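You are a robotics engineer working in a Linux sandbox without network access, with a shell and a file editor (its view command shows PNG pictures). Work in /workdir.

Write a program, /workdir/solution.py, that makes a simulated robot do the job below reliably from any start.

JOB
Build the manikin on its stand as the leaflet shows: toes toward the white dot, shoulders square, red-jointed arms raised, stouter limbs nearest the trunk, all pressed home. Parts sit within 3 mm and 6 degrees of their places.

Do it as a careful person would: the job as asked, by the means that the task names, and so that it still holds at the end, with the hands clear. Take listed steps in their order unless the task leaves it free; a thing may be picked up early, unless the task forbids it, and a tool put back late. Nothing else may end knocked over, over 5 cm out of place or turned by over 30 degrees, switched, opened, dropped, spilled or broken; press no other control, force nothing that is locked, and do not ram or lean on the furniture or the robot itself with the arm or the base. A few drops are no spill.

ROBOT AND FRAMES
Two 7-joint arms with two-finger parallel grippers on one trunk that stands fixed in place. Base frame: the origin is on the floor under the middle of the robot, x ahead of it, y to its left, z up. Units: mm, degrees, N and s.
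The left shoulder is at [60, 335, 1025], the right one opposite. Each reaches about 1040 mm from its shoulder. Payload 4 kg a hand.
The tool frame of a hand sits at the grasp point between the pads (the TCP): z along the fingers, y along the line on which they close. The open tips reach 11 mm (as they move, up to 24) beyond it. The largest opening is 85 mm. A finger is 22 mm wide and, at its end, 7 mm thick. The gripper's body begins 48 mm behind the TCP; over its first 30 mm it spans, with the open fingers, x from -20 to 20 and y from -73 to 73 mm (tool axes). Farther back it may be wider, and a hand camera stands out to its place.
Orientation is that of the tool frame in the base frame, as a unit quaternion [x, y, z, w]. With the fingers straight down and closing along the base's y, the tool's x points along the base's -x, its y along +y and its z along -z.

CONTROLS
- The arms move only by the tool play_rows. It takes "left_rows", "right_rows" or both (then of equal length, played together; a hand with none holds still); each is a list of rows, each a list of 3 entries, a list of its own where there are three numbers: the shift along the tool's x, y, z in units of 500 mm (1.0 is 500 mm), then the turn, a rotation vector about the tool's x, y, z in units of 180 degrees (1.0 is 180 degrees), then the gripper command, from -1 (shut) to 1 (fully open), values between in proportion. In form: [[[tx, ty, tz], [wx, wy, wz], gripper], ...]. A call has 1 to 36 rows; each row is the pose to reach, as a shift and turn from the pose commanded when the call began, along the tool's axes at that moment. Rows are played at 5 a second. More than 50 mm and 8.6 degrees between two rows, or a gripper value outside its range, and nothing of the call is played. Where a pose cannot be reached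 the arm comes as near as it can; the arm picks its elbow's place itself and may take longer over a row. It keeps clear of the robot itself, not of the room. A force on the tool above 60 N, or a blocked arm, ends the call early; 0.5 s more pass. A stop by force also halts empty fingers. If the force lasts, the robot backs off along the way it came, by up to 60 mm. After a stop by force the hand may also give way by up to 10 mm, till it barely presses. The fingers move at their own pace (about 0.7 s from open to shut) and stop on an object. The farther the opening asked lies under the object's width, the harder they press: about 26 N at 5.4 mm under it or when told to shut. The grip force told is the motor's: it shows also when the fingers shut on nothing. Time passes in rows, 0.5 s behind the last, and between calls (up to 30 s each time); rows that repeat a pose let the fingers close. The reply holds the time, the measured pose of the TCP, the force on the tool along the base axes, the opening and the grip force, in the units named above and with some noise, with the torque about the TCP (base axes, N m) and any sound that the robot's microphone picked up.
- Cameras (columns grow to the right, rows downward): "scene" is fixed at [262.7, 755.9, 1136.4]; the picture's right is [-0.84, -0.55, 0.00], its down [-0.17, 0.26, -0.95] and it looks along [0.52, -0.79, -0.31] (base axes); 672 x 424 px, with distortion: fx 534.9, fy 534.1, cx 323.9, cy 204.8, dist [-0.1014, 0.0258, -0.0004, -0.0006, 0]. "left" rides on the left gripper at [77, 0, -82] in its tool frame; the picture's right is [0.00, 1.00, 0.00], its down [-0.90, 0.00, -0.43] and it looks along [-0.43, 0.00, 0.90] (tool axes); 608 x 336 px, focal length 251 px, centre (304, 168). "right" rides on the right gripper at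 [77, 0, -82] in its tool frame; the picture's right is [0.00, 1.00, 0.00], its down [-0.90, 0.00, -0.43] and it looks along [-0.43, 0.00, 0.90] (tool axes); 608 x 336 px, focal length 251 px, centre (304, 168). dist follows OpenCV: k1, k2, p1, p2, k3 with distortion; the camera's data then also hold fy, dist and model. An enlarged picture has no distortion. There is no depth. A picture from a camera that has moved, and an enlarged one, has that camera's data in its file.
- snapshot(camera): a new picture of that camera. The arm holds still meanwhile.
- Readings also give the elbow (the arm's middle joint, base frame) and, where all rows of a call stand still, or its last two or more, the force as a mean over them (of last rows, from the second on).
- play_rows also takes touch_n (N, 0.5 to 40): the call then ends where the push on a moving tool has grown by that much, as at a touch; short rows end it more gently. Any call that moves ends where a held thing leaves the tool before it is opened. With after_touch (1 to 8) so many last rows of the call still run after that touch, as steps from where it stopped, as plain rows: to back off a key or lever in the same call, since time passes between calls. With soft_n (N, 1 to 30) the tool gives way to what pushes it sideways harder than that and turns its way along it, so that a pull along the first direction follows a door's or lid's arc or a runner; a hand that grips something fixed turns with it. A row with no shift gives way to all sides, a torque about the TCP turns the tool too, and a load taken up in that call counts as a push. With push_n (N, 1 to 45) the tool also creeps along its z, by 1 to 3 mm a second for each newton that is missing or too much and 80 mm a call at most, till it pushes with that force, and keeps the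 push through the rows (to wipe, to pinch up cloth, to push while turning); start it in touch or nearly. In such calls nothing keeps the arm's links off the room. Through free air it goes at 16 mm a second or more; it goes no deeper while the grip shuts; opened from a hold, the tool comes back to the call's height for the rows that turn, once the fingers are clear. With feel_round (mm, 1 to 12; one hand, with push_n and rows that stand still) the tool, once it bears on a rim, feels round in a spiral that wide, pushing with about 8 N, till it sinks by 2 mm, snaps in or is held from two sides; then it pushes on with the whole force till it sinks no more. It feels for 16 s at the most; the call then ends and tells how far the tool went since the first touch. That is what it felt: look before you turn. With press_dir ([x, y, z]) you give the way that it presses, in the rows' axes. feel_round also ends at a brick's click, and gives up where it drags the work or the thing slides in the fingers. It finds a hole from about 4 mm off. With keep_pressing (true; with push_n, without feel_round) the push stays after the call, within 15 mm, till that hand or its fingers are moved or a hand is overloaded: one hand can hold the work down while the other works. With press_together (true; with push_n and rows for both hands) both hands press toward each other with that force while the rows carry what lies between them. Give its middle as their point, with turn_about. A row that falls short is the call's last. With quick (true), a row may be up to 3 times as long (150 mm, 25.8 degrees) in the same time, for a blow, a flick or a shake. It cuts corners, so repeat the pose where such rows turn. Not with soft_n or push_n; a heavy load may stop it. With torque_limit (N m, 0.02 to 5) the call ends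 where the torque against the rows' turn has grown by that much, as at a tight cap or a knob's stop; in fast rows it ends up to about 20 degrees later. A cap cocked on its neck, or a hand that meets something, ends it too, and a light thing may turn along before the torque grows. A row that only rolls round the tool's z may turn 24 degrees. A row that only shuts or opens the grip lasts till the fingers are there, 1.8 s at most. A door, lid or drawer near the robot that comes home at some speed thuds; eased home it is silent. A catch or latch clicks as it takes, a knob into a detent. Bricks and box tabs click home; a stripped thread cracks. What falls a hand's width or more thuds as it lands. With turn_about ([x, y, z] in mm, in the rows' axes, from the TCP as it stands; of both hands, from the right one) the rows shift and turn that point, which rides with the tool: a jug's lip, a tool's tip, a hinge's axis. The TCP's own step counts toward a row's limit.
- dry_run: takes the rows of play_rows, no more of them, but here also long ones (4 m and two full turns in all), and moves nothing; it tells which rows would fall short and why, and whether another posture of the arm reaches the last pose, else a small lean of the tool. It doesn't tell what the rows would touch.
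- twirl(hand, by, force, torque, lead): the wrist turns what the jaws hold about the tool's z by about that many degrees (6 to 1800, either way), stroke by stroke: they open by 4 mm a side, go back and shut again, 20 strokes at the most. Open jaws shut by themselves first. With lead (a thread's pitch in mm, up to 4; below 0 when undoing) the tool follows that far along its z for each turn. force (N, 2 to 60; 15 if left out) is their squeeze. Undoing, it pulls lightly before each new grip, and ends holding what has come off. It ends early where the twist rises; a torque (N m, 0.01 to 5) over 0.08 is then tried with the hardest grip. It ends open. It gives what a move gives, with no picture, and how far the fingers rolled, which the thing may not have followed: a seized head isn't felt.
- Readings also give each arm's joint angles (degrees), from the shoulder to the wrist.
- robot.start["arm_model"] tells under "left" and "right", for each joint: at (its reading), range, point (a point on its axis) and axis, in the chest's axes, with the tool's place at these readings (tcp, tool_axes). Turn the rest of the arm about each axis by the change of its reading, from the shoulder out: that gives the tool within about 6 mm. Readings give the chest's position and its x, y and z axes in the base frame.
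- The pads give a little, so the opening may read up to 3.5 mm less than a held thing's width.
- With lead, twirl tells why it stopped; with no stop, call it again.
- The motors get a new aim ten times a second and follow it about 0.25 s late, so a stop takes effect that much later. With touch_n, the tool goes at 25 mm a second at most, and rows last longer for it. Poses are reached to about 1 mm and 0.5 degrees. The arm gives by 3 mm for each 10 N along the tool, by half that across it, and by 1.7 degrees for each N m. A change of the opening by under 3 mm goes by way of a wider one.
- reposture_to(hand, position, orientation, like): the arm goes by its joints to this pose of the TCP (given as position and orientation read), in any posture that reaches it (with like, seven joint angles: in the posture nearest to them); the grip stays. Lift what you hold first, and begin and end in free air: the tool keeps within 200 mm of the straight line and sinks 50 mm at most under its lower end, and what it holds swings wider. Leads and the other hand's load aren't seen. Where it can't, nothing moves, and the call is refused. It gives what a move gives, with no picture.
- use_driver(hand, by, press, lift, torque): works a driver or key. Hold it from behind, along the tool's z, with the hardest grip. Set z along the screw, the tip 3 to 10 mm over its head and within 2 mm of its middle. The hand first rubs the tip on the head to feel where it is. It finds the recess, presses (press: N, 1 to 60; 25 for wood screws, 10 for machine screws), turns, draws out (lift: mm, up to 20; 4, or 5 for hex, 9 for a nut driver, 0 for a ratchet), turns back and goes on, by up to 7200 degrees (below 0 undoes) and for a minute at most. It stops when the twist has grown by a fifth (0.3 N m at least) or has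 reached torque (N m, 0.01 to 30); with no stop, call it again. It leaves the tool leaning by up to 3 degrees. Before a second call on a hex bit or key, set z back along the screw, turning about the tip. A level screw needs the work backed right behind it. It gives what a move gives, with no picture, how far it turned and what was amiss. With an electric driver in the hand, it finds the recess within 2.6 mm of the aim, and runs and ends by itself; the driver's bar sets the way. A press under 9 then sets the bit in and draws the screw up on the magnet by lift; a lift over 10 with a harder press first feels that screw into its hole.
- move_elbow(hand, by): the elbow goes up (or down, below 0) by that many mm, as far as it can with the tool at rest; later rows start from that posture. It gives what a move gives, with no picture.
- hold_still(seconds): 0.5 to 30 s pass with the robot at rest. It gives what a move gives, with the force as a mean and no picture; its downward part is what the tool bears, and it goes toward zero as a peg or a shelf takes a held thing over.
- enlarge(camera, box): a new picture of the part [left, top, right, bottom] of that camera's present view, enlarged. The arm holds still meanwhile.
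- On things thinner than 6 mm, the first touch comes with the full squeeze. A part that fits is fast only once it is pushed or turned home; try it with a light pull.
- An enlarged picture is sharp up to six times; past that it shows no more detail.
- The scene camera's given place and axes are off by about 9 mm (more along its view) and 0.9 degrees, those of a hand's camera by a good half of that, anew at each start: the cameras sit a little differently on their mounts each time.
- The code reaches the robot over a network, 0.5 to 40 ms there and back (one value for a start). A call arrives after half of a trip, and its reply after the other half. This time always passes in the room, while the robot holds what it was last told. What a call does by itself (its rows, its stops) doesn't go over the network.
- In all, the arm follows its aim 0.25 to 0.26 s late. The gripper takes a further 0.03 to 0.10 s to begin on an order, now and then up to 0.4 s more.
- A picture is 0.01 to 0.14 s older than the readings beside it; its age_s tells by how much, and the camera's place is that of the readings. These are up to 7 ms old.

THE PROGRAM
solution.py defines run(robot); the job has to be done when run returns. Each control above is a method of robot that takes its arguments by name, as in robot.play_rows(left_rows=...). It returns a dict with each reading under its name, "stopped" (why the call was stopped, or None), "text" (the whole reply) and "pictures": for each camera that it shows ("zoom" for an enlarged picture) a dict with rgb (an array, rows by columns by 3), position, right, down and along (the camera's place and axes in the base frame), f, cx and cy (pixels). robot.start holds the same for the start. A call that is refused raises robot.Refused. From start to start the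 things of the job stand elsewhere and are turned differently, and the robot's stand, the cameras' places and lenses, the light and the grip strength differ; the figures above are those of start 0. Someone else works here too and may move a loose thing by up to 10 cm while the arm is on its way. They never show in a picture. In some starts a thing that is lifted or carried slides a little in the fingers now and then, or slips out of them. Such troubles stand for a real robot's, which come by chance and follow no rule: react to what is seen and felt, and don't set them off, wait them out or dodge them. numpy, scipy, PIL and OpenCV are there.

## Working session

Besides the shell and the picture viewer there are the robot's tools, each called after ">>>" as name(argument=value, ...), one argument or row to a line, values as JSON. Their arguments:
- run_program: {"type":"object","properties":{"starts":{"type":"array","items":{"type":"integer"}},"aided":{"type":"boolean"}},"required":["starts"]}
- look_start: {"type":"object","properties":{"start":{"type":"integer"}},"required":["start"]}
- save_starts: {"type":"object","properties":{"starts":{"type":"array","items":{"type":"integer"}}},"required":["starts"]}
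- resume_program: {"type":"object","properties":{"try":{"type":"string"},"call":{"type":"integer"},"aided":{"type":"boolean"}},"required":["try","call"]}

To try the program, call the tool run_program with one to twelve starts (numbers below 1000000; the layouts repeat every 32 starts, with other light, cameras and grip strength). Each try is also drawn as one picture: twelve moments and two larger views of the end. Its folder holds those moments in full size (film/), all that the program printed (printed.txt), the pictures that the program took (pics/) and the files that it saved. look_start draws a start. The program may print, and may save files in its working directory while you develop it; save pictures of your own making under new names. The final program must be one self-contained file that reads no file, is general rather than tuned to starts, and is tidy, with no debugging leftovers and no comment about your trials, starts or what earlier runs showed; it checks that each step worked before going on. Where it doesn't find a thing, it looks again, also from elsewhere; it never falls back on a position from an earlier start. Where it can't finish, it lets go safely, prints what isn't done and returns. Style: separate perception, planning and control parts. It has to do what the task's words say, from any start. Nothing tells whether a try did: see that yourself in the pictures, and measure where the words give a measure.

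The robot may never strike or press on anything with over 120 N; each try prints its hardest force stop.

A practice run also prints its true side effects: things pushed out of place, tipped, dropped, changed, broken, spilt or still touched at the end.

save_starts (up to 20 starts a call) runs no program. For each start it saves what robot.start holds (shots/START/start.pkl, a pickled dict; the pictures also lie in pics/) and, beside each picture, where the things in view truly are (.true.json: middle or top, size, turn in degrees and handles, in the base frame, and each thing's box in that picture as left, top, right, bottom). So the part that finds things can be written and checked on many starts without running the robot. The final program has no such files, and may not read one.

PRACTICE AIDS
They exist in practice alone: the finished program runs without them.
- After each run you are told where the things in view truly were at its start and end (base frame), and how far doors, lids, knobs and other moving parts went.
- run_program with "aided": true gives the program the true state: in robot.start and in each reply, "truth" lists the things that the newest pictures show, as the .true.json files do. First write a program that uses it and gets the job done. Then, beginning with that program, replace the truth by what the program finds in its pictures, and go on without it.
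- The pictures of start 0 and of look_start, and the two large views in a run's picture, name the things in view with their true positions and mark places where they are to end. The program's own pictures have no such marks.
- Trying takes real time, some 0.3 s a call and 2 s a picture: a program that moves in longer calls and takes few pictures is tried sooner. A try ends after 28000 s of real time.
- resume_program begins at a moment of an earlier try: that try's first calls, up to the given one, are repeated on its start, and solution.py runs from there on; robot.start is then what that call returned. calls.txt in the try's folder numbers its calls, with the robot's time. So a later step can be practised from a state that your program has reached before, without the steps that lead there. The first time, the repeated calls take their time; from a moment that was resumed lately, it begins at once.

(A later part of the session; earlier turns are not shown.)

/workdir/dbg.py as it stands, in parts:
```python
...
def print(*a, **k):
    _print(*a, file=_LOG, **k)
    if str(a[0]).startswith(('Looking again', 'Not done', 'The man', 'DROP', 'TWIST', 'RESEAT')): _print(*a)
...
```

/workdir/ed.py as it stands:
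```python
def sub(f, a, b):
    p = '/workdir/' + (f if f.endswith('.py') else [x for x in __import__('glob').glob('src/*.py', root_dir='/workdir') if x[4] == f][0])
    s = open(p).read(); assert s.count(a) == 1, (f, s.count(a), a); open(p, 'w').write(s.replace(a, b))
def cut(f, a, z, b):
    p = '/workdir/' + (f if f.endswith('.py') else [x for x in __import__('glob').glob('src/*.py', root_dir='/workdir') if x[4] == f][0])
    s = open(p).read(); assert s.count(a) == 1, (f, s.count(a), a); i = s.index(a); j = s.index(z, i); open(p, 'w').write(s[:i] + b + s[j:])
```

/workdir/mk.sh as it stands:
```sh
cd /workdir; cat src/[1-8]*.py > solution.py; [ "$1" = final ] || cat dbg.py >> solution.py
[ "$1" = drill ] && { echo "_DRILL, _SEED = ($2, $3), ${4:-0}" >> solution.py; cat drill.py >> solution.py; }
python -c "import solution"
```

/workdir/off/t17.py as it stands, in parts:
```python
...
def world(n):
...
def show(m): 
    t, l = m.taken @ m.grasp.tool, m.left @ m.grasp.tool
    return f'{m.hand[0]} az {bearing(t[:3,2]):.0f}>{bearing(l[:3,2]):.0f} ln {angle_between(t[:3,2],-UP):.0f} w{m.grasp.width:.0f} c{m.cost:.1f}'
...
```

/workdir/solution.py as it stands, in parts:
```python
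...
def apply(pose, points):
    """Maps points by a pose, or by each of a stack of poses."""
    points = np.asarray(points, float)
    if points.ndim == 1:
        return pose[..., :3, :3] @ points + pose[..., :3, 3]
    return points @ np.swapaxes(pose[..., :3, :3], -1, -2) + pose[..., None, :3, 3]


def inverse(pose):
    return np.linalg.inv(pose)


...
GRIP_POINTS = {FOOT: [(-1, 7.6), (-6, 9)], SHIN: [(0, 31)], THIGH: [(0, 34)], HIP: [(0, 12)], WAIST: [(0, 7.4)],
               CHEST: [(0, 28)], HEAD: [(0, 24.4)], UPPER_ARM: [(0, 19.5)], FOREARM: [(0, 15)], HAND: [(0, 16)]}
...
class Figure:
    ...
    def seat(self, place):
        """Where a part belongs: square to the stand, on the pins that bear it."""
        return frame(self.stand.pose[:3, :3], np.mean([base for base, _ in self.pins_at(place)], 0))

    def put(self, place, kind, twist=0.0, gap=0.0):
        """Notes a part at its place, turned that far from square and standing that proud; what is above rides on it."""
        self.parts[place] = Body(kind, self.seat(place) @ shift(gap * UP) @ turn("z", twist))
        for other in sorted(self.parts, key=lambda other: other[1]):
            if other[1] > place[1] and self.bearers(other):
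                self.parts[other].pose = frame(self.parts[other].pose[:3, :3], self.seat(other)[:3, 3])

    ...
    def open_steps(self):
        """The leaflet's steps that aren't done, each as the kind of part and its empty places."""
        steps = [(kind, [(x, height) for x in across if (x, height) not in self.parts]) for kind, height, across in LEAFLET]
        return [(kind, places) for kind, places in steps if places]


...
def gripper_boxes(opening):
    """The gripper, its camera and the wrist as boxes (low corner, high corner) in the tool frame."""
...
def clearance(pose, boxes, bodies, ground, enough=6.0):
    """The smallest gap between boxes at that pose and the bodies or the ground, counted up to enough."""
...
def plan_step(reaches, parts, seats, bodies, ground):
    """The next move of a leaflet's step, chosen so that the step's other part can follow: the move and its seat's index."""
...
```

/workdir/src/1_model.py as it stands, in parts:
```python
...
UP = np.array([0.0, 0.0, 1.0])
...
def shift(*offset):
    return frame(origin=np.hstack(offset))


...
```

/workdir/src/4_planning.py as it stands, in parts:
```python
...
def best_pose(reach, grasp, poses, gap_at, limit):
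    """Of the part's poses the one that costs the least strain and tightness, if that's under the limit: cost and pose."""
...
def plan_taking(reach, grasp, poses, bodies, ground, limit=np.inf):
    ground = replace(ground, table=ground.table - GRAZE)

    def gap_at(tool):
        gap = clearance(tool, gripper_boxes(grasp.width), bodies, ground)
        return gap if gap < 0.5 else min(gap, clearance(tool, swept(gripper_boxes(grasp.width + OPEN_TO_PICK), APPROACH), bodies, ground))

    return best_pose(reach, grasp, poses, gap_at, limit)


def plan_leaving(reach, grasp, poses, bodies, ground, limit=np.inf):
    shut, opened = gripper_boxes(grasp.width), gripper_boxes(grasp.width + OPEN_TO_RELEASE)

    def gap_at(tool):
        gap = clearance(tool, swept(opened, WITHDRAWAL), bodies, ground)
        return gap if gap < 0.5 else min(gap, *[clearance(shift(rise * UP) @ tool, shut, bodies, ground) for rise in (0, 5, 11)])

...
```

```bash
cd /workdir && cat > t36.py <<'E'
from t17 import *
for n in range(0,20,1):
    reaches, fig, loose, g = world(n)
    while fig.open_steps():
        kind, places = fig.open_steps()[0]; parts = [b for b in loose if b.kind is kind]
        if not parts: fig.put(places[0], kind); continue
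        m, i = plan_step(reaches, parts, [fig.seat(p) for p in places], fig.bodies + loose, g)
        if m is None: print(n, kind.name, 'NONE'); fig.put(places[0], kind); continue
        loose.remove(m.part)
        gap = clearance(m.left @ m.grasp.tool, gripper_boxes(m.grasp.width), fig.bodies, g)
        fig.put(places[i], kind, 0)
        print(n, kind.name, show(m).rsplit(' c',1)[0], 'g%.1f' % m.grasp.cost, apply(inverse(m.grasp.tool), (0,*GRIP_POINTS[kind][0])).round(), '#', 'c%.1f gap %.1f' % (m.cost, gap))
E
mkdir -p old && cat src_v38/[1-8]*.py > old/solution.py && cp t17.py t36.py old/ && ln -sfn ../shots old/shots
export OMP_NUM_THREADS=1; (cd old && python t36.py > ../v/old.txt) & python t36.py > v/new.txt; wait; python - <<'E'
a=open('/workdir/v/old.txt').readlines(); b=open('/workdir/v/new.txt').readlines()
print(len(a),len(b))
for x,y in zip(a,b):
    if x.split('#')[0]!=y.split('#')[0]: print(x.strip(),'\n   ->',y.strip())
E
```

```text
300 300
0 thigh r az -5>59 ln 45 w20 g0.2 [ 0. -0. 17.] # c0.6 gap 3.5 
   -> 0 thigh r az -5>69 ln 45 w20 g0.2 [ 0. -0. 17.] # c0.7 gap 6.0
0 forearm l az -2>-21 ln 35 w11 g0.5 [-0.  0. 17.] # c1.0 gap 3.7 
   -> 0 forearm l az -2>-31 ln 35 w11 g0.5 [-0.  0. 17.] # c1.0 gap 3.7
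0 forearm r az -5>19 ln 45 w11 g0.6 [-5.  0. 18.] # c0.9 gap 3.7 
   -> 0 forearm r az -5>19 ln 35 w11 g0.5 [-0.  0. 17.] # c1.0 gap 3.7
1 shin l az -11>-72 ln 45 w14 g0.2 [ 0. -0. 17.] # c0.8 gap 3.7 
   -> 1 shin l az -11>-62 ln 45 w14 g0.6 [ 5. -0. 18.] # c0.8 gap 6.0
1 thigh l az -1>-32 ln 45 w20 g0.2 [ 0. -0. 13.] # c0.2 gap 6.0 
   -> 1 thigh r az -3>18 ln 45 w20 g0.2 [ 0. -0. 13.] # c0.2 gap 6.0
1 thigh r az -3>78 ln 45 w20 g0.2 [ 0. -0. 17.] # c1.0 gap 3.5 
   -> 1 thigh l az -1>-72 ln 45 w20 g0.6 [ 5. -0. 18.] # c1.0 gap 5.5
1 forearm l az -11>-22 ln 45 w11 g0.6 [-5.  0. 18.] # c0.9 gap 3.7 
   -> 1 forearm l az -1>-22 ln 35 w11 g0.5 [-0.  0. 17.] # c1.0 gap 3.7
1 forearm r az -3>18 ln 45 w11 g0.6 [-5.  0. 18.] # c0.9 gap 3.7 
   -> 1 forearm r az -3>18 ln 35 w11 g0.5 [-0.  0. 17.] # c1.0 gap 3.7
2 thigh l az 1>-69 ln 45 w20 g0.2 [ 0. -0. 17.] # c0.7 gap 3.6 
   -> 2 thigh l az 1>-79 ln 45 w20 g0.2 [ 0. -0. 17.] # c0.8 gap 6.0
2 forearm l az 11>-29 ln 45 w11 g0.6 [-5.  0. 18.] # c0.9 gap 3.7 
   -> 2 forearm l az 11>-29 ln 35 w11 g0.5 [-0.  0. 17.] # c1.0 gap 3.7
2 forearm r az -9>21 ln 45 w11 g0.6 [-5.  0. 18.] # c0.9 gap 3.7 
   -> 2 forearm r az -9>21 ln 35 w11 g0.5 [-0.  0. 17.] # c1.0 gap 3.7
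3 thigh l az 5>-80 ln 45 w20 g0.2 [ 0. -0. 17.] # c0.9 gap 3.6 
   -> 3 thigh l az 5>-70 ln 45 w20 g0.6 [ 5. -0. 18.] # c1.0 gap 5.5
3 waist ball l az 5>-40 ln 45 w23 g1.8 [-8.  0. 21.] # c2.4 gap 3.3 
   -> 3 waist ball l az 5>-50 ln 45 w23 g1.8 [-8.  0. 21.] # c2.4 gap 3.6
3 forearm l az -15>-30 ln 45 w11 g0.6 [-5.  0. 18.] # c1.0 gap 3.7 
   -> 3 forearm l az -5>-30 ln 35 w11 g0.5 [-0.  0. 17.] # c1.0 gap 3.7
3 forearm r az -12>20 ln 45 w11 g0.6 [-5.  0. 18.] # c0.9 gap 3.7 
   -> 3 forearm r az -12>20 ln 35 w11 g0.5 [-0.  0. 17.] # c1.0 gap 3.7
4 thigh l az -0>-72 ln 45 w20 g0.2 [ 0. -0. 17.] # c0.7 gap 3.6 
   -> 4 thigh l az -0>-82 ln 45 w20 g0.2 [ 0. -0. 17.] # c0.9 gap 6.0
4 forearm r az -4>28 ln 45 w11 g0.6 [-5.  0. 18.] # c0.9 gap 3.7 
   -> 4 forearm r az -4>18 ln 35 w11 g0.5 [-0.  0. 17.] # c1.0 gap 3.7
5 thigh l az -2>-59 ln 45 w20 g0.2 [ 0. -0. 17.] # c0.6 gap 3.6 
   -> 5 thigh l az -2>-69 ln 45 w20 g0.2 [ 0. -0. 17.] # c0.6 gap 6.0
5 waist ball l az -2>-39 ln 45 w23 g1.8 [-8.  0. 21.] # c2.3 gap 3.8 
   -> 5 waist ball l az -2>-29 ln 45 w23 g1.8 [-8.  0. 21.] # c2.3 gap 3.6
5 forearm l az 8>-29 ln 45 w11 g0.6 [-5.  0. 18.] # c0.9 gap 3.7 
   -> 5 forearm l az 8>-29 ln 35 w11 g0.5 [-0.  0. 17.] # c1.0 gap 3.7
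5 forearm r az -6>31 ln 45 w11 g0.6 [-5.  0. 18.] # c0.9 gap 3.7 
   -> 5 forearm r az -6>31 ln 35 w11 g0.5 [-0.  0. 17.] # c1.0 gap 3.7
6 thigh l az 4>-66 ln 45 w20 g0.2 [ 0. -0. 17.] # c0.7 gap 3.6 
   -> 6 thigh l az 4>-76 ln 45 w20 g0.2 [ 0. -0. 17.] # c0.8 gap 6.0
6 upper arm l az -16>-76 ln 45 w14 g0.2 [-0.  0. 17.] # c0.9 gap 5.1 
   -> 6 upper arm l az -16>-56 ln 45 w14 g0.6 [ 5. -0. 18.] # c1.0 gap 6.0
6 forearm l az -16>-26 ln 45 w11 g0.6 [-5.  0. 18.] # c1.0 gap 3.7 
   -> 6 forearm l az 4>-26 ln 35 w11 g0.5 [-0.  0. 17.] # c1.0 gap 3.7
6 forearm r az -7>24 ln 45 w11 g0.6 [-5.  0. 18.] # c0.9 gap 3.7 
   -> 6 forearm r az -7>24 ln 35 w11 g0.5 [-0.  0. 17.] # c1.0 gap 3.7
7 thigh r az 0>61 ln 45 w20 g0.2 [ 0. -0. 17.] # c0.6 gap 3.5 
   -> 7 thigh r az 0>71 ln 45 w20 g0.2 [ 0. -0. 17.] # c0.6 gap 6.0
7 forearm r az -10>31 ln 45 w11 g0.6 [-5.  0. 18.] # c0.9 gap 3.7 
   -> 7 forearm r az -10>31 ln 35 w11 g0.5 [-0.  0. 17.] # c1.0 gap 3.7
7 forearm l az 5>-29 ln 45 w11 g0.6 [-5.  0. 18.] # c0.9 gap 3.7 
   -> 7 forearm l az 5>-29 ln 35 w11 g0.5 [-0.  0. 17.] # c1.0 gap 3.7
8 shin l az -8>-79 ln 45 w14 g0.2 [ 0. -0. 17.] # c0.8 gap 5.3 
   -> 8 shin l az -8>-59 ln 45 w14 g0.6 [ 5. -0. 18.] # c0.8 gap 6.0
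8 thigh l az 2>-79 ln 45 w20 g0.2 [ 0. -0. 17.] # c0.9 gap 3.6 
   -> 8 thigh l az 2>-69 ln 45 w20 g0.6 [ 5. -0. 18.] # c1.0 gap 5.5
8 forearm l az 2>-29 ln 35 w11 g0.5 [-0.  0. 17.] # c1.0 gap 3.7 
   -> 8 forearm l az 2>-19 ln 35 w11 g0.5 [-0.  0. 17.] # c1.0 gap 3.7
8 forearm r az -12>21 ln 45 w11 g0.6 [-5.  0. 18.] # c0.9 gap 3.7 
   -> 8 forearm r az -12>21 ln 35 w11 g0.5 [-0.  0. 17.] # c1.0 gap 3.7
9 forearm l az 7>-22 ln 45 w11 g0.6 [-5.  0. 18.] # c0.9 gap 3.7 
   -> 9 forearm r az -8>28 ln 35 w11 g0.5 [-0.  0. 17.] # c1.0 gap 3.7
9 forearm r az -8>28 ln 45 w11 g0.6 [-5.  0. 18.] # c0.9 gap 3.7 
   -> 9 forearm l az 7>-22 ln 35 w11 g0.5 [-0.  0. 17.] # c1.0 gap 3.7
10 thigh r az -6>69 ln 45 w20 g0.2 [ 0. -0. 17.] # c0.8 gap 3.5 
   -> 10 thigh r az -6>79 ln 45 w20 g0.2 [ 0. -0. 17.] # c0.8 gap 6.0
10 upper arm r az 4>79 ln 45 w14 g0.2 [-0.  0. 17.] # c1.0 gap 5.1 
   -> 10 upper arm r az 4>59 ln 45 w14 g0.6 [ 5. -0. 18.] # c1.1 gap 6.0
10 forearm r az -6>29 ln 45 w11 g0.6 [-5.  0. 18.] # c0.9 gap 3.7 
   -> 10 forearm l az 9>-21 ln 35 w11 g0.5 [-0.  0. 17.] # c1.0 gap 3.7
10 forearm l az 9>-31 ln 45 w11 g0.6 [-5.  0. 18.] # c0.9 gap 3.7 
   -> 10 forearm r az -6>29 ln 35 w11 g0.5 [-0.  0. 17.] # c1.0 gap 3.7
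11 thigh l az 3>-63 ln 45 w20 g0.2 [ 0. -0. 17.] # c0.7 gap 3.6 
   -> 11 thigh l az 3>-73 ln 45 w20 g0.2 [ 0. -0. 17.] # c0.7 gap 6.0
11 waist ball l az 3>-43 ln 45 w23 g1.8 [-8.  0. 21.] # c2.3 gap 3.8 
   -> 11 waist ball l az 3>-33 ln 45 w23 g1.8 [-8.  0. 21.] # c2.3 gap 3.6
11 forearm l az 3>-23 ln 45 w11 g0.6 [-5.  0. 18.] # c0.9 gap 3.7 
   -> 11 forearm l az 3>-23 ln 35 w11 g0.5 [-0.  0. 17.] # c1.0 gap 3.7
11 forearm r az -7>27 ln 45 w11 g0.6 [-5.  0. 18.] # c0.9 gap 3.7 
   -> 11 forearm r az -7>27 ln 35 w11 g0.5 [-0.  0. 17.] # c1.0 gap 3.7
12 thigh l az 5>-77 ln 45 w20 g0.2 [ 0. -0. 17.] # c0.8 gap 3.6 
   -> 12 thigh l az 5>-67 ln 45 w20 g0.6 [ 5. -0. 18.] # c1.0 gap 5.5
12 forearm l az 5>-27 ln 45 w11 g0.6 [-5.  0. 18.] # c0.9 gap 3.7 
   -> 12 forearm l az 5>-27 ln 35 w11 g0.5 [-0.  0. 17.] # c1.0 gap 3.7
12 forearm r az -21>23 ln 45 w11 g0.6 [-5.  0. 18.] # c1.0 gap 3.7 
   -> 12 forearm r az -1>23 ln 35 w11 g0.5 [-0.  0. 17.] # c1.0 gap 3.7
13 shin l az -8>-68 ln 45 w14 g0.2 [ 0. -0. 17.] # c0.9 gap 3.7 
   -> 13 shin l az -8>-58 ln 45 w14 g0.6 [ 5. -0. 18.] # c0.9 gap 6.0
13 thigh l az 2>-78 ln 45 w20 g0.2 [ 0. -0. 17.] # c1.0 gap 3.6 
   -> 13 thigh l az 2>-68 ln 45 w20 g0.6 [ 5. -0. 18.] # c1.1 gap 5.5
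13 waist ball l az 2>-38 ln 45 w23 g1.8 [-8.  0. 21.] # c2.4 gap 3.3 
   -> 13 waist ball l az 2>-28 ln 45 w23 g1.8 [-8.  0. 21.] # c2.4 gap 3.2
13 forearm l az 2>-18 ln 45 w11 g0.6 [-5.  0. 18.] # c0.9 gap 3.7 
   -> 13 forearm l az 2>-18 ln 35 w11 g0.5 [-0.  0. 17.] # c1.0 gap 3.7
14 shin r az 13>73 ln 45 w14 g0.2 [ 0. -0. 17.] # c0.8 gap 5.3 
   -> 14 shin r az 13>63 ln 45 w14 g0.2 [ 0. -0. 17.] # c0.8 gap 3.8
14 thigh r az -7>73 ln 45 w20 g0.2 [ 0. -0. 17.] # c0.9 gap 3.5 
   -> 14 thigh r az -7>83 ln 45 w20 g0.2 [ 0. -0. 17.] # c1.0 gap 6.0
14 waist ball l az 15>-47 ln 45 w23 g1.8 [-8.  0. 21.] # c2.5 gap 3.3 
   -> 14 waist ball l az 15>-27 ln 45 w23 g1.8 [-8.  0. 21.] # c2.5 gap 3.2
14 upper arm r az 3>83 ln 45 w14 g0.2 [-0.  0. 17.] # c1.1 gap 5.1 
   -> 14 upper arm r az 3>63 ln 45 w14 g0.6 [ 5. -0. 18.] # c1.2 gap 6.0
14 forearm l az 5>-27 ln 35 w11 g0.5 [-0.  0. 17.] # c1.0 gap 3.7 
   -> 14 forearm l az -5>-27 ln 35 w11 g0.5 [-0.  0. 17.] # c1.0 gap 3.7
14 forearm r az -7>23 ln 45 w11 g0.6 [-5.  0. 18.] # c0.9 gap 3.7 
   -> 14 forearm r az -7>23 ln 35 w11 g0.5 [-0.  0. 17.] # c1.0 gap 3.7
15 thigh r az -4>57 ln 45 w20 g0.2 [ 0. -0. 17.] # c0.6 gap 3.5 
   -> 15 thigh r az -4>67 ln 45 w20 g0.2 [ 0. -0. 17.] # c0.6 gap 6.0
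15 forearm r az -4>27 ln 45 w11 g0.6 [-5.  0. 18.] # c0.9 gap 3.7 
   -> 15 forearm l az 3>-33 ln 35 w11 g0.5 [-0.  0. 17.] # c1.0 gap 3.7
15 forearm l az 3>-33 ln 45 w11 g0.6 [-5.  0. 18.] # c0.9 gap 3.7 
   -> 15 forearm r az -4>17 ln 35 w11 g0.5 [-0.  0. 17.] # c1.0 gap 3.7
16 forearm l az 10>-24 ln 45 w11 g0.6 [-5.  0. 18.] # c0.9 gap 3.7 
   -> 16 forearm r az -4>26 ln 35 w11 g0.5 [-0.  0. 17.] # c1.0 gap 3.7
16 forearm r az -4>26 ln 45 w11 g0.6 [-5.  0. 18.] # c0.9 gap 3.7 
   -> 16 forearm l az 10>-24 ln 35 w11 g0.5 [-0.  0. 17.] # c1.0 gap 3.7
17 thigh r az -1>63 ln 45 w20 g0.2 [ 0. -0. 17.] # c0.7 gap 3.5 
   -> 17 thigh r az -1>73 ln 45 w20 g0.2 [ 0. -0. 17.] # c0.7 gap 6.0
17 forearm l az 3>-27 ln 45 w11 g0.6 [-5.  0. 18.] # c0.9 gap 3.7 
   -> 17 forearm l az 3>-27 ln 35 w11 g0.5 [-0.  0. 17.] # c1.0 gap 3.7
17 forearm r az -11>23 ln 45 w11 g0.6 [-5.  0. 18.] # c0.9 gap 3.7 
   -> 17 forearm r az -11>23 ln 35 w11 g0.5 [-0.  0. 17.] # c1.0 gap 3.7
18 thigh l az 7>-75 ln 45 w20 g0.2 [ 0. -0. 17.] # c0.9 gap 3.6 
   -> 18 thigh l az 7>-65 ln 45 w20 g0.6 [ 5. -0. 18.] # c1.0 gap 5.5
18 forearm l az 17>-25 ln 45 w11 g0.6 [-5.  0. 18.] # c0.9 gap 3.7 
   -> 18 forearm l az 7>-25 ln 35 w11 g0.5 [-0.  0. 17.] # c1.0 gap 3.7
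18 forearm r az -16>25 ln 45 w11 g0.6 [-5.  0. 18.] # c0.9 gap 3.7 
   -> 18 forearm r az -6>25 ln 35 w11 g0.5 [-0.  0. 17.] # c1.0 gap 3.7
19 thigh r az -4>54 ln 45 w20 g0.2 [ 0. -0. 17.] # c0.5 gap 3.5 
   -> 19 thigh r az -4>64 ln 45 w20 g0.2 [ 0. -0. 17.] # c0.5 gap 6.0
19 waist ball l az 11>-36 ln 45 w23 g1.8 [-8.  0. 21.] # c2.5 gap 3.2 
   -> 19 waist ball l az 11>-26 ln 45 w23 g1.8 [-8.  0. 21.] # c2.4 gap 3.2
19 forearm l az -9>-26 ln 45 w11 g0.6 [-5.  0. 18.] # c0.9 gap 3.7 
   -> 19 forearm l az 1>-26 ln 35 w11 g0.5 [-0.  0. 17.] # c1.0 gap 3.7
19 forearm r az -14>24 ln 45 w11 g0.6 [-5.  0. 18.] # c0.9 gap 3.7 
   -> 19 forearm r az -4>24 ln 35 w11 g0.5 [-0.  0. 17.] # c1.0 gap 3.7
```

```bash
cd /workdir && python - <<'E'
from ed import *
cut('4', "        return gap if gap < 0.5 else min(gap, *[clearance(shift(rise * UP) @ tool, shut", "\n    return best_pose(reach, grasp, poses, gap_at, limit)\n\n\n@dataclass\nclass Move", """        if gap < 0.5 or min(clearance(shift(rise * UP) @ tool, shut, bodies, ground) for rise in (0, 6)) < 0.7:
            return 0.0
        return min(gap, *[clearance(shift(rise * UP) @ tool, opened, bodies, ground) for rise in (5, 11)])
""")
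E
sh mk.sh final; sed -n '/^def plan_leaving/,/^@dataclass/p' src/4_planning.py; export OMP_NUM_THREADS=1; python t36.py > v/new.txt; python - <<'E'
a=open('/workdir/v/old.txt').readlines(); b=open('/workdir/v/new.txt').readlines()
print(len(a),len(b), min(float(y.split()[-1]) for y in b))
for x,y in zip(a,b):
    if x.split('#')[0]!=y.split('#')[0]: print(x.strip(),'\n   ->',y.strip())
E
grep -nE "^(Looking|PLAN|RELAY|RESCUE|DROP|  SLIP| RESEAT|TWIST)" runs/040_start115/log.txt | cut -c1-150 | sed -n '1,14p;40,80p'
```

```text
def plan_leaving(reach, grasp, poses, bodies, ground, limit=np.inf):
    shut, opened = gripper_boxes(grasp.width), gripper_boxes(grasp.width + OPEN_TO_RELEASE)

    def gap_at(tool):
        gap = clearance(tool, swept(opened, WITHDRAWAL), bodies, ground)
        if gap < 0.5 or min(clearance(shift(rise * UP) @ tool, shut, bodies, ground) for rise in (0, 6)) < 0.7:
            return 0.0
        return min(gap, *[clearance(shift(rise * UP) @ tool, opened, bodies, ground) for rise in (5, 11)])

    return best_pose(reach, grasp, poses, gap_at, limit)


@dataclass
300 300 2.7
0 forearm r az -5>19 ln 45 w11 g0.6 [-5.  0. 18.] # c0.9 gap 3.7 
   -> 0 forearm r az -5>19 ln 35 w11 g0.5 [-0.  0. 17.] # c0.8 gap 3.7
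1 forearm l az -11>-22 ln 45 w11 g0.6 [-5.  0. 18.] # c0.9 gap 3.7 
   -> 1 forearm l az -1>-32 ln 35 w11 g0.5 [-0.  0. 17.] # c0.8 gap 3.7
1 forearm r az -3>18 ln 45 w11 g0.6 [-5.  0. 18.] # c0.9 gap 3.7 
   -> 1 forearm r az -3>18 ln 35 w11 g0.5 [-0.  0. 17.] # c0.8 gap 3.7
2 forearm l az 11>-29 ln 45 w11 g0.6 [-5.  0. 18.] # c0.9 gap 3.7 
   -> 2 forearm l az 11>-29 ln 35 w11 g0.5 [-0.  0. 17.] # c0.8 gap 3.7
2 forearm r az -9>21 ln 45 w11 g0.6 [-5.  0. 18.] # c0.9 gap 3.7 
   -> 2 forearm r az -9>21 ln 35 w11 g0.5 [-0.  0. 17.] # c0.8 gap 3.7
3 forearm l az -15>-30 ln 45 w11 g0.6 [-5.  0. 18.] # c1.0 gap 3.7 
   -> 3 forearm l az -5>-30 ln 35 w11 g0.5 [-0.  0. 17.] # c0.8 gap 3.7
3 forearm r az -12>20 ln 45 w11 g0.6 [-5.  0. 18.] # c0.9 gap 3.7 
   -> 3 forearm r az -12>20 ln 35 w11 g0.5 [-0.  0. 17.] # c0.8 gap 3.7
4 forearm r az -4>28 ln 45 w11 g0.6 [-5.  0. 18.] # c0.9 gap 3.7 
   -> 4 forearm r az -4>18 ln 35 w11 g0.5 [-0.  0. 17.] # c0.8 gap 3.7
5 forearm l az 8>-29 ln 45 w11 g0.6 [-5.  0. 18.] # c0.9 gap 3.7 
   -> 5 forearm l az 8>-29 ln 35 w11 g0.5 [-0.  0. 17.] # c0.8 gap 3.7
5 forearm r az -6>31 ln 45 w11 g0.6 [-5.  0. 18.] # c0.9 gap 3.7 
   -> 5 forearm r az -6>21 ln 35 w11 g0.5 [-0.  0. 17.] # c0.8 gap 3.7
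6 forearm l az -16>-26 ln 45 w11 g0.6 [-5.  0. 18.] # c1.0 gap 3.7 
   -> 6 forearm l az 4>-26 ln 35 w11 g0.5 [-0.  0. 17.] # c0.8 gap 3.7
6 forearm r az -7>24 ln 45 w11 g0.6 [-5.  0. 18.] # c0.9 gap 3.7 
   -> 6 forearm r az -7>24 ln 35 w11 g0.5 [-0.  0. 17.] # c0.8 gap 3.7
7 forearm r az -10>31 ln 45 w11 g0.6 [-5.  0. 18.] # c0.9 gap 3.7 
   -> 7 forearm l az 5>-19 ln 35 w11 g0.5 [-0.  0. 17.] # c0.8 gap 3.7
7 forearm l az 5>-29 ln 45 w11 g0.6 [-5.  0. 18.] # c0.9 gap 3.7 
   -> 7 forearm r az -10>21 ln 35 w11 g0.5 [-0.  0. 17.] # c0.8 gap 3.7
8 forearm r az -12>21 ln 45 w11 g0.6 [-5.  0. 18.] # c0.9 gap 3.7 
   -> 8 forearm r az -12>21 ln 35 w11 g0.5 [-0.  0. 17.] # c0.8 gap 3.7
9 forearm l az 7>-22 ln 45 w11 g0.6 [-5.  0. 18.] # c0.9 gap 3.7 
   -> 9 forearm r az -8>28 ln 35 w11 g0.5 [-0.  0. 17.] # c0.8 gap 3.7
9 forearm r az -8>28 ln 45 w11 g0.6 [-5.  0. 18.] # c0.9 gap 3.7 
   -> 9 forearm l az 7>-22 ln 35 w11 g0.5 [-0.  0. 17.] # c0.8 gap 3.7
10 forearm r az -6>29 ln 45 w11 g0.6 [-5.  0. 18.] # c0.9 gap 3.7 
   -> 10 forearm l az 9>-21 ln 35 w11 g0.5 [-0.  0. 17.] # c0.8 gap 3.7
10 forearm l az 9>-31 ln 45 w11 g0.6 [-5.  0. 18.] # c0.9 gap 3.7 
   -> 10 forearm r az -6>29 ln 35 w11 g0.5 [-0.  0. 17.] # c0.8 gap 3.7
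11 forearm l az 3>-23 ln 45 w11 g0.6 [-5.  0. 18.] # c0.9 gap 3.7 
   -> 11 forearm l az 3>-23 ln 35 w11 g0.5 [-0.  0. 17.] # c0.8 gap 3.7
11 forearm r az -7>27 ln 45 w11 g0.6 [-5.  0. 18.] # c0.9 gap 3.7 
   -> 11 forearm r az -7>27 ln 35 w11 g0.5 [-0.  0. 17.] # c0.8 gap 3.7
12 forearm l az 5>-27 ln 45 w11 g0.6 [-5.  0. 18.] # c0.9 gap 3.7 
   -> 12 forearm l az 5>-27 ln 35 w11 g0.5 [-0.  0. 17.] # c0.8 gap 3.7
12 forearm r az -21>23 ln 45 w11 g0.6 [-5.  0. 18.] # c1.0 gap 3.7 
   -> 12 forearm r az -1>23 ln 35 w11 g0.5 [-0.  0. 17.] # c0.8 gap 3.7
13 forearm l az 2>-18 ln 45 w11 g0.6 [-5.  0. 18.] # c0.9 gap 3.7 
   -> 13 forearm l az 2>-18 ln 35 w11 g0.5 [-0.  0. 17.] # c0.8 gap 3.7
14 forearm l az 5>-27 ln 35 w11 g0.5 [-0.  0. 17.] # c1.0 gap 3.7 
   -> 14 forearm l az -5>-27 ln 35 w11 g0.5 [-0.  0. 17.] # c0.8 gap 3.7
14 forearm r az -7>23 ln 45 w11 g0.6 [-5.  0. 18.] # c0.9 gap 3.7 
   -> 14 forearm r az -7>23 ln 35 w11 g0.5 [-0.  0. 17.] # c0.8 gap 3.7
15 forearm r az -4>27 ln 45 w11 g0.6 [-5.  0. 18.] # c0.9 gap 3.7 
   -> 15 forearm l az 3>-23 ln 35 w11 g0.5 [-0.  0. 17.] # c0.8 gap 3.7
15 forearm l az 3>-33 ln 45 w11 g0.6 [-5.  0. 18.] # c0.9 gap 3.7 
   -> 15 forearm r az -4>17 ln 35 w11 g0.5 [-0.  0. 17.] # c0.8 gap 3.7
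16 forearm l az 10>-24 ln 45 w11 g0.6 [-5.  0. 18.] # c0.9 gap 3.7 
   -> 16 forearm r az -4>26 ln 35 w11 g0.5 [-0.  0. 17.] # c0.8 gap 3.7
16 forearm r az -4>26 ln 45 w11 g0.6 [-5.  0. 18.] # c0.9 gap 3.7 
   -> 16 forearm l az 10>-24 ln 35 w11 g0.5 [-0.  0. 17.] # c0.8 gap 3.7
17 forearm l az 3>-27 ln 45 w11 g0.6 [-5.  0. 18.] # c0.9 gap 3.7 
   -> 17 forearm l az 3>-27 ln 35 w11 g0.5 [-0.  0. 17.] # c0.8 gap 3.7
17 forearm r az -11>23 ln 45 w11 g0.6 [-5.  0. 18.] # c0.9 gap 3.7 
   -> 17 forearm r az -11>23 ln 35 w11 g0.5 [-0.  0. 17.] # c0.8 gap 3.7
18 forearm l az 17>-25 ln 45 w11 g0.6 [-5.  0. 18.] # c0.9 gap 3.7 
   -> 18 forearm l az 7>-25 ln 35 w11 g0.5 [-0.  0. 17.] # c0.8 gap 3.7
18 forearm r az -16>25 ln 45 w11 g0.6 [-5.  0. 18.] # c0.9 gap 3.7 
   -> 18 forearm r az -6>25 ln 35 w11 g0.5 [-0.  0. 17.] # c0.8 gap 3.7
19 forearm l az -9>-26 ln 45 w11 g0.6 [-5.  0. 18.] # c0.9 gap 3.7 
   -> 19 forearm l az 1>-26 ln 35 w11 g0.5 [-0.  0. 17.] # c0.8 gap 3.7
19 forearm r az -14>24 ln 45 w11 g0.6 [-5.  0. 18.] # c0.9 gap 3.7 
   -> 19 forearm r az -4>24 ln 35 w11 g0.5 [-0.  0. 17.] # c0.8 gap 3.7
28:PLAN foot right at [ 674. -210.  756.] az 6 -26 lean 45 45 w 14.1 cost 1.9 2.9
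33:DROP foot [728.  -1. 779.]
34:Looking again: the foot was let fall.
57:PLAN foot left at [657. 232. 756.] az 1 -26 lean 45 45 w 14.1 cost 1.9 2.4
73:PLAN none
74:RELAY foot right at [742. -86. 747.] to [ 623. -154.  748.] az -41 90 lean 10 10 cost 10.6
78:DROP foot [742. -86. 771.]
79:Looking again: the foot was let fall.
101:PLAN none
102:RELAY foot left at [ 774. -110.  747.] to [647. 106. 748.] az -56 -90 lean 45 45 cost 9.7
108:Looking again: the foot was laid out for a better grasp.
130:PLAN none
131:RELAY foot right at [638. 101. 747.] to [ 633. -167.  744.] az 90 180 lean 55 7 cost 3.2
137:Looking again: the foot was laid out for a better grasp.
486:Looking again: the forearm was let fall.
526:PLAN forearm right at [ 703. -409.  765.] az -10 24 lean 35 35 w 11.3 cost 0.5 0.8
531:DROP forearm [754.   8. 999.]
532:Looking again: the forearm was let fall.
584:PLAN forearm left at [756. 129. 746.] az -87 -15 lean 22 72 w 11.3 cost 7.0 12.9
601:PLAN forearm left at [772.  85. 746.] az 27 -35 lean 22 72 w 11.3 cost 7.0 13.4
622:PLAN hand left at [663. 283. 763.] az 1 -25 lean 35 35 w 13.5 cost 0.5 0.6
635: RESEAT hand 1.1 True
648:PLAN hand right at [ 686. -260.  763.] az 5 -25 lean 45 45 w 13.5 cost 0.2 0.9
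652:TWIST hand 10
654:  SLIP hand [724.2, -104.6, 942.0]
655:Looking again: the hand slipped out of the fingers.
699:PLAN hand right at [ 732. -121.  745.] az -49 -25 lean 29 65 w 13.5 cost 3.1 8.3
705:Looking again: the fingers missed the hand.
749:PLAN hand right at [ 751. -141.  745.] az -34 -26 lean 49 45 w 13.5 cost 1.8 8.1
753:DROP hand [ 748. -128.  771.]
754:Looking again: the hand was let fall.
797:PLAN hand right at [ 759. -141.  744.] az -20 -26 lean 22 72 w 13.5 cost 3.6 9.6
801:TWIST hand 13
814: RESEAT hand 18.2 True
822:Looking again: the stand may have turned with the hand.
857: RESEAT hand -1.8 True
```

```bash
cd /workdir && sed -n '699,705p;749,753p;797,870p' runs/040_start115/log.txt | grep -vE "examine|DEV" | cut -c1-200; grep -nE "SLIP|DROP" runs/040_start*/log.txt | grep SLIP; awk '/DROP hip/{f=1} f' runs/040_start104/log.txt | grep -vE "examine|DEV" | cut -c1-200 | head -12
```

```text
PLAN hand right at [ 732. -121.  745.] az -49 -25 lean 29 65 w 13.5 cost 3.1 8.3
  fit320 see_part hand [-0.29  0.18  0.02 -0.   -0.   -0.69] 0.97 [(119, 97)] at [ 740.07 -131.    745.54] tilt 94.0
  fit321 see_part hand [-0.18  0.49  0.04 -0.   -0.   -0.1 ] 0.98 [(125, 97)] at [ 739.87 -130.53  745.58] tilt 94.0
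   >> right 1746.0 _p2 stopped in row 2 (right hand): the held thing left the tool; the comma []
  fingers right 0 0.0 29.5 [0.02 0.19 0.58] [41. 68. 29. 55.  2. 55. 99.] 1746.0
  fingers right 24.5 24.6 0.1 [ 0.08  0.1  -0.03] [41. 68. 29. 55.  2. 55. 99.] 1747.5
Looking again: the fingers missed the hand.
PLAN hand right at [ 751. -141.  745.] az -34 -26 lean 49 45 w 13.5 cost 1.8 8.1
  fit342 see_part hand [-0.26 -0.09  0.01 -0.   -0.   -0.43] 1.00 [(126, 100)] at [ 762.15 -148.66  745.53] tilt 94.0
  fit343 see_part hand [ 0.27 -0.28 -0.    0.    0.    0.1 ] 1.00 [(128, 100)] at [ 762.43 -148.91  745.52] tilt 94.0
  fingers right 0 13.1 36.9 [-0.11 -0.16  0.05] [ 12.  76. -48.  73. -72. -78.  56.] 1823.0
DROP hand [ 748. -128.  771.]
PLAN hand right at [ 759. -141.  744.] az -20 -26 lean 22 72 w 13.5 cost 3.6 9.6
  fit364 see_part hand [-0.25 -0.05  0.   -0.   -0.   -0.15] 1.00 [(137, 100)] at [ 771.86 -145.4   745.24] tilt 94.0
  fit365 see_part hand [-0.07 -0.2  -0.   -0.   -0.    0.14] 0.96 [(136, 96)] at [ 771.8  -145.57  745.24] tilt 94.0
  fingers right 0 13.2 36.9 [-0.14  0.05  0.07] [   3.   70.  -47.   62. -108.  -60.  102.] 1899.8
TWIST hand 13
  fit366 see_bearers forearm [ 0.81 -1.7   0.05  0.    0.   -0.  ] 0.97 [(120, 97)] at [755.02 -28.61 968.12] tilt 0.0
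  fit367 see_bearers forearm [-0.02  1.34  0.06 -0.    0.   -0.  ] 0.86 [(80, 86)] at [754.99 -27.26 968.13] tilt 0.0
  fit368 register forearm [-0.68  0.65  1.71 -0.    0.   -0.  ] 0.96 [(153, 96)] at [754.32 -26.62 969.79] tilt 0.0
  fit369 see_held hand [ 0.5   0.44 -0.28 -1.86  0.09  3.98] 0.81 [(60, 63), (57, 100)] at [ 731.54  -21.32 1013.08] tilt 1.9
  fit370 see_held hand [ 0.48  0.45 -0.26 -1.98  0.13  4.68] 0.81 [(61, 63), (57, 100)] at [ 731.52  -21.33 1013.1 ] tilt 2.0
  fit371 see_held hand [ 0.46  0.48 -0.25 -2.05  0.22  4.82] 0.82 [(61, 65), (57, 100)] at [ 731.48  -21.32 1013.12] tilt 2.1
  fit372 see_held hand [  0.23   0.47  -0.23  -0.71 -17.26   5.64] 0.90 [(63, 80), (57, 100)] at [ 730.58  -21.05 1013.15] tilt 3.2
  above [-0.68  0.17  9.89]
  fingers right 24.2 23.4 0.1 [ 0.14 -0.17  0.06] [  14.   75.  -78.   80.  -35. -106. -105.] 1930.0
STATE 1661 16
 RESEAT hand 18.2 True
  fit374 see_part hand [-1.12 -0.33  0.   -0.    0.    1.05] 0.95 [(79, 94)] at [ 753.87  -27.6  1001.23] tilt 0.0
  fit375 see_part hand [ 0.36 -0.05 -0.   -0.   -0.   -0.01] 1.00 [(80, 100)] at [ 754.23  -27.65 1001.23] tilt 0.0
  fingers left 0 13.4 36.8 [-0.18  0.15  0.02] [ 43.  40.  14.  68.  20.  33. -41.] 1954.8
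  above [-0.13 -0.16  4.73]
  fingers left 24.4 25.3 0.1 [ 0.14  0.18 -0.06] [ 24.  38.  -7.  73.  15.  25. -14.] 1959.8
Looking again: the stand may have turned with the hand.
  fit377 <genexpr> stand [-0.76  0.27  0.   -0.    0.    0.14] 0.91 [(436, 86), (314, 98)] at [765.64  -3.06 758.08] tilt 0.0
STATE 1725 16
 RESEAT hand -1.8 True
  cannot right [ -35.   28.  -52.   96. -165.  -18. -170.] 2 right hand would fall short: row 1, 2 (row 1: joint 5, 7 at its end (1 is at the shoulder); short by 214.0 mm and 46.0 degrees; another pos
  reposture right [ -41.   44.  -51.   95. -159.  -11. -161.] [ 26.  57. -45.  46.  82.  84. -87.]
   -> True
  fit394 see_part hand [-0.49 -0.71  0.    0.    0.    1.67] 1.00 [(89, 100)] at [ 753.8   -27.72 1001.63] tilt 0.0
  fit395 see_part hand [ 0.26 -0.05 -0.01 -0.   -0.    0.26] 1.00 [(87, 100)] at [ 754.06  -27.77 1001.62] tilt 0.0
  fingers right 0 13.2 36.7 [ 0.15 -0.17  0.02] [ 31.  51. -23.  49.  63.  73. -84.] 2025.2
  above [0.09 0.04 2.36]
   >> right 2026.6 _p2  ['heard: snap']
     [0.59 0.44 1.16] [-0.1 -0.   1.8] 13.2 1
  fingers right 24.2 24.0 0.2 [-0.19 -0.12  0.34] [ 31.  52. -22.  49.  63.  73. -84.] 2027.9
The manikin is built.
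runs/040_start115/log.txt:654:  SLIP hand [724.2, -104.6, 942.0]
runs/040_start97/log.txt:117:  SLIP shin [660.0, -144.4, 795.4]
runs/040_start99/log.txt:303:  SLIP upper arm [721.4, -181.3, 984.4]
DROP hip block [718.   2. 891.]
Looking again: the hip block was let fall.
   >> left 508.4 _p2  ['heard: thud']
  fit78 <genexpr> stand [-0.27 -0.99  0.   -0.    0.    0.07] 0.97 [(415, 96), (423, 96)] at [746.07  -0.76 757.41] tilt 0.0
  MATS [(array([700.5, 272.5]), 11.8, array([162., 241.])), (array([ 703.5, -312.5]), 88.2, array([240., 162.]))]
  id [ 556. -528.  754.] None
  id [560. 379. 754.] None
  id [558. 335. 754.] None
  id [995.  85. 754.] None
  id [561. 124. 754.] None
  id [1005.  203.  754.] None
  id [ 561. -130.  754.] None
```

```bash
cd /workdir; ls; du -sh runs; ls runs | tail -5; wc -l src/*.py; df -h /workdir | tail -1
```

```text
base.py
cal.pkl
cal0.py
cal1.py
dbg.py
dev.py
drill.py
ed.py
exp.sh
fitmodel.py
geo.py
log.txt
mk.sh
off
old
pics
reach.py
rect.py
rect2.py
resume.txt
runs
shots
solution.py
src
src_v25
src_v30
src_v35
src_v38
start0
t1.py
t16.py
t17.py
t2.py
t20.py
t21.py
t22.py
t23.py
t24.py
t25.py
t26.py
t27.py
t28.out
t28.py
t29.py
t3.py
t30.py
t31.py
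t32.py
t33.py
t34.py
t35.py
t36.py
t4.py
t5.py
t6.py
t7.py
t8.py
tile.py
v
6.4G	runs
040_start115
040_start96
040_start97
040_start98
040_start99
   380 src/1_model.py
   217 src/2_perception.py
   255 src/3_finding.py
   381 src/4_planning.py
   238 src/5_control.py
   519 src/6_job.py
  1990 total
/dev/vda        252G  7.8G   74G  10% /
```

```bash
cd /workdir; du -sh runs/* | sort -h | tail -30; ls runs/040_start97 | head -30; cat mk.sh
```

```text
11M	runs/038_start83
12M	runs/034_start33
12M	runs/034_start47
12M	runs/038_start64
13M	runs/035_start5
14M	runs/034_start45
14M	runs/034_start51
16M	runs/034_start44
17M	runs/035_start11
23M	runs/035_start13
26M	runs/034_start50
73M	runs/035_start4
78M	runs/035_start7
81M	runs/035_start17
156M	runs/038_start67
162M	runs/035_start15
179M	runs/040_start104
217M	runs/035_start12
254M	runs/035_start46
313M	runs/040_start97
333M	runs/040_start110
354M	runs/040_start99
357M	runs/040_start112
367M	runs/035_start10
395M	runs/040_start114
417M	runs/040_start98
442M	runs/040_start96
548M	runs/040_start105
673M	runs/038_start72
751M	runs/040_start115
calls.txt
fallen002.jpg
fallen002.pkl
fallen030.jpg
fallen030.pkl
fallen049.jpg
fallen049.pkl
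fallen091.jpg
fallen091.pkl
fallen123.jpg
fallen123.pkl
fallen151.jpg
fallen151.pkl
film
film.png
fit001.jpg
fit001.pkl
fit003.jpg
fit003.pkl
fit004.jpg
fit004.pkl
fit005.jpg
fit005.pkl
fit006.jpg
fit006.pkl
fit007.jpg
fit007.pkl
fit008.jpg
fit008.pkl
fit009.jpg
cd /workdir; cat src/[1-8]*.py > solution.py; [ "$1" = final ] || cat dbg.py >> solution.py
[ "$1" = drill ] && { echo "_DRILL, _SEED = ($2, $3), ${4:-0}" >> solution.py; cat drill.py >> solution.py; }
python -c "import solution"
```

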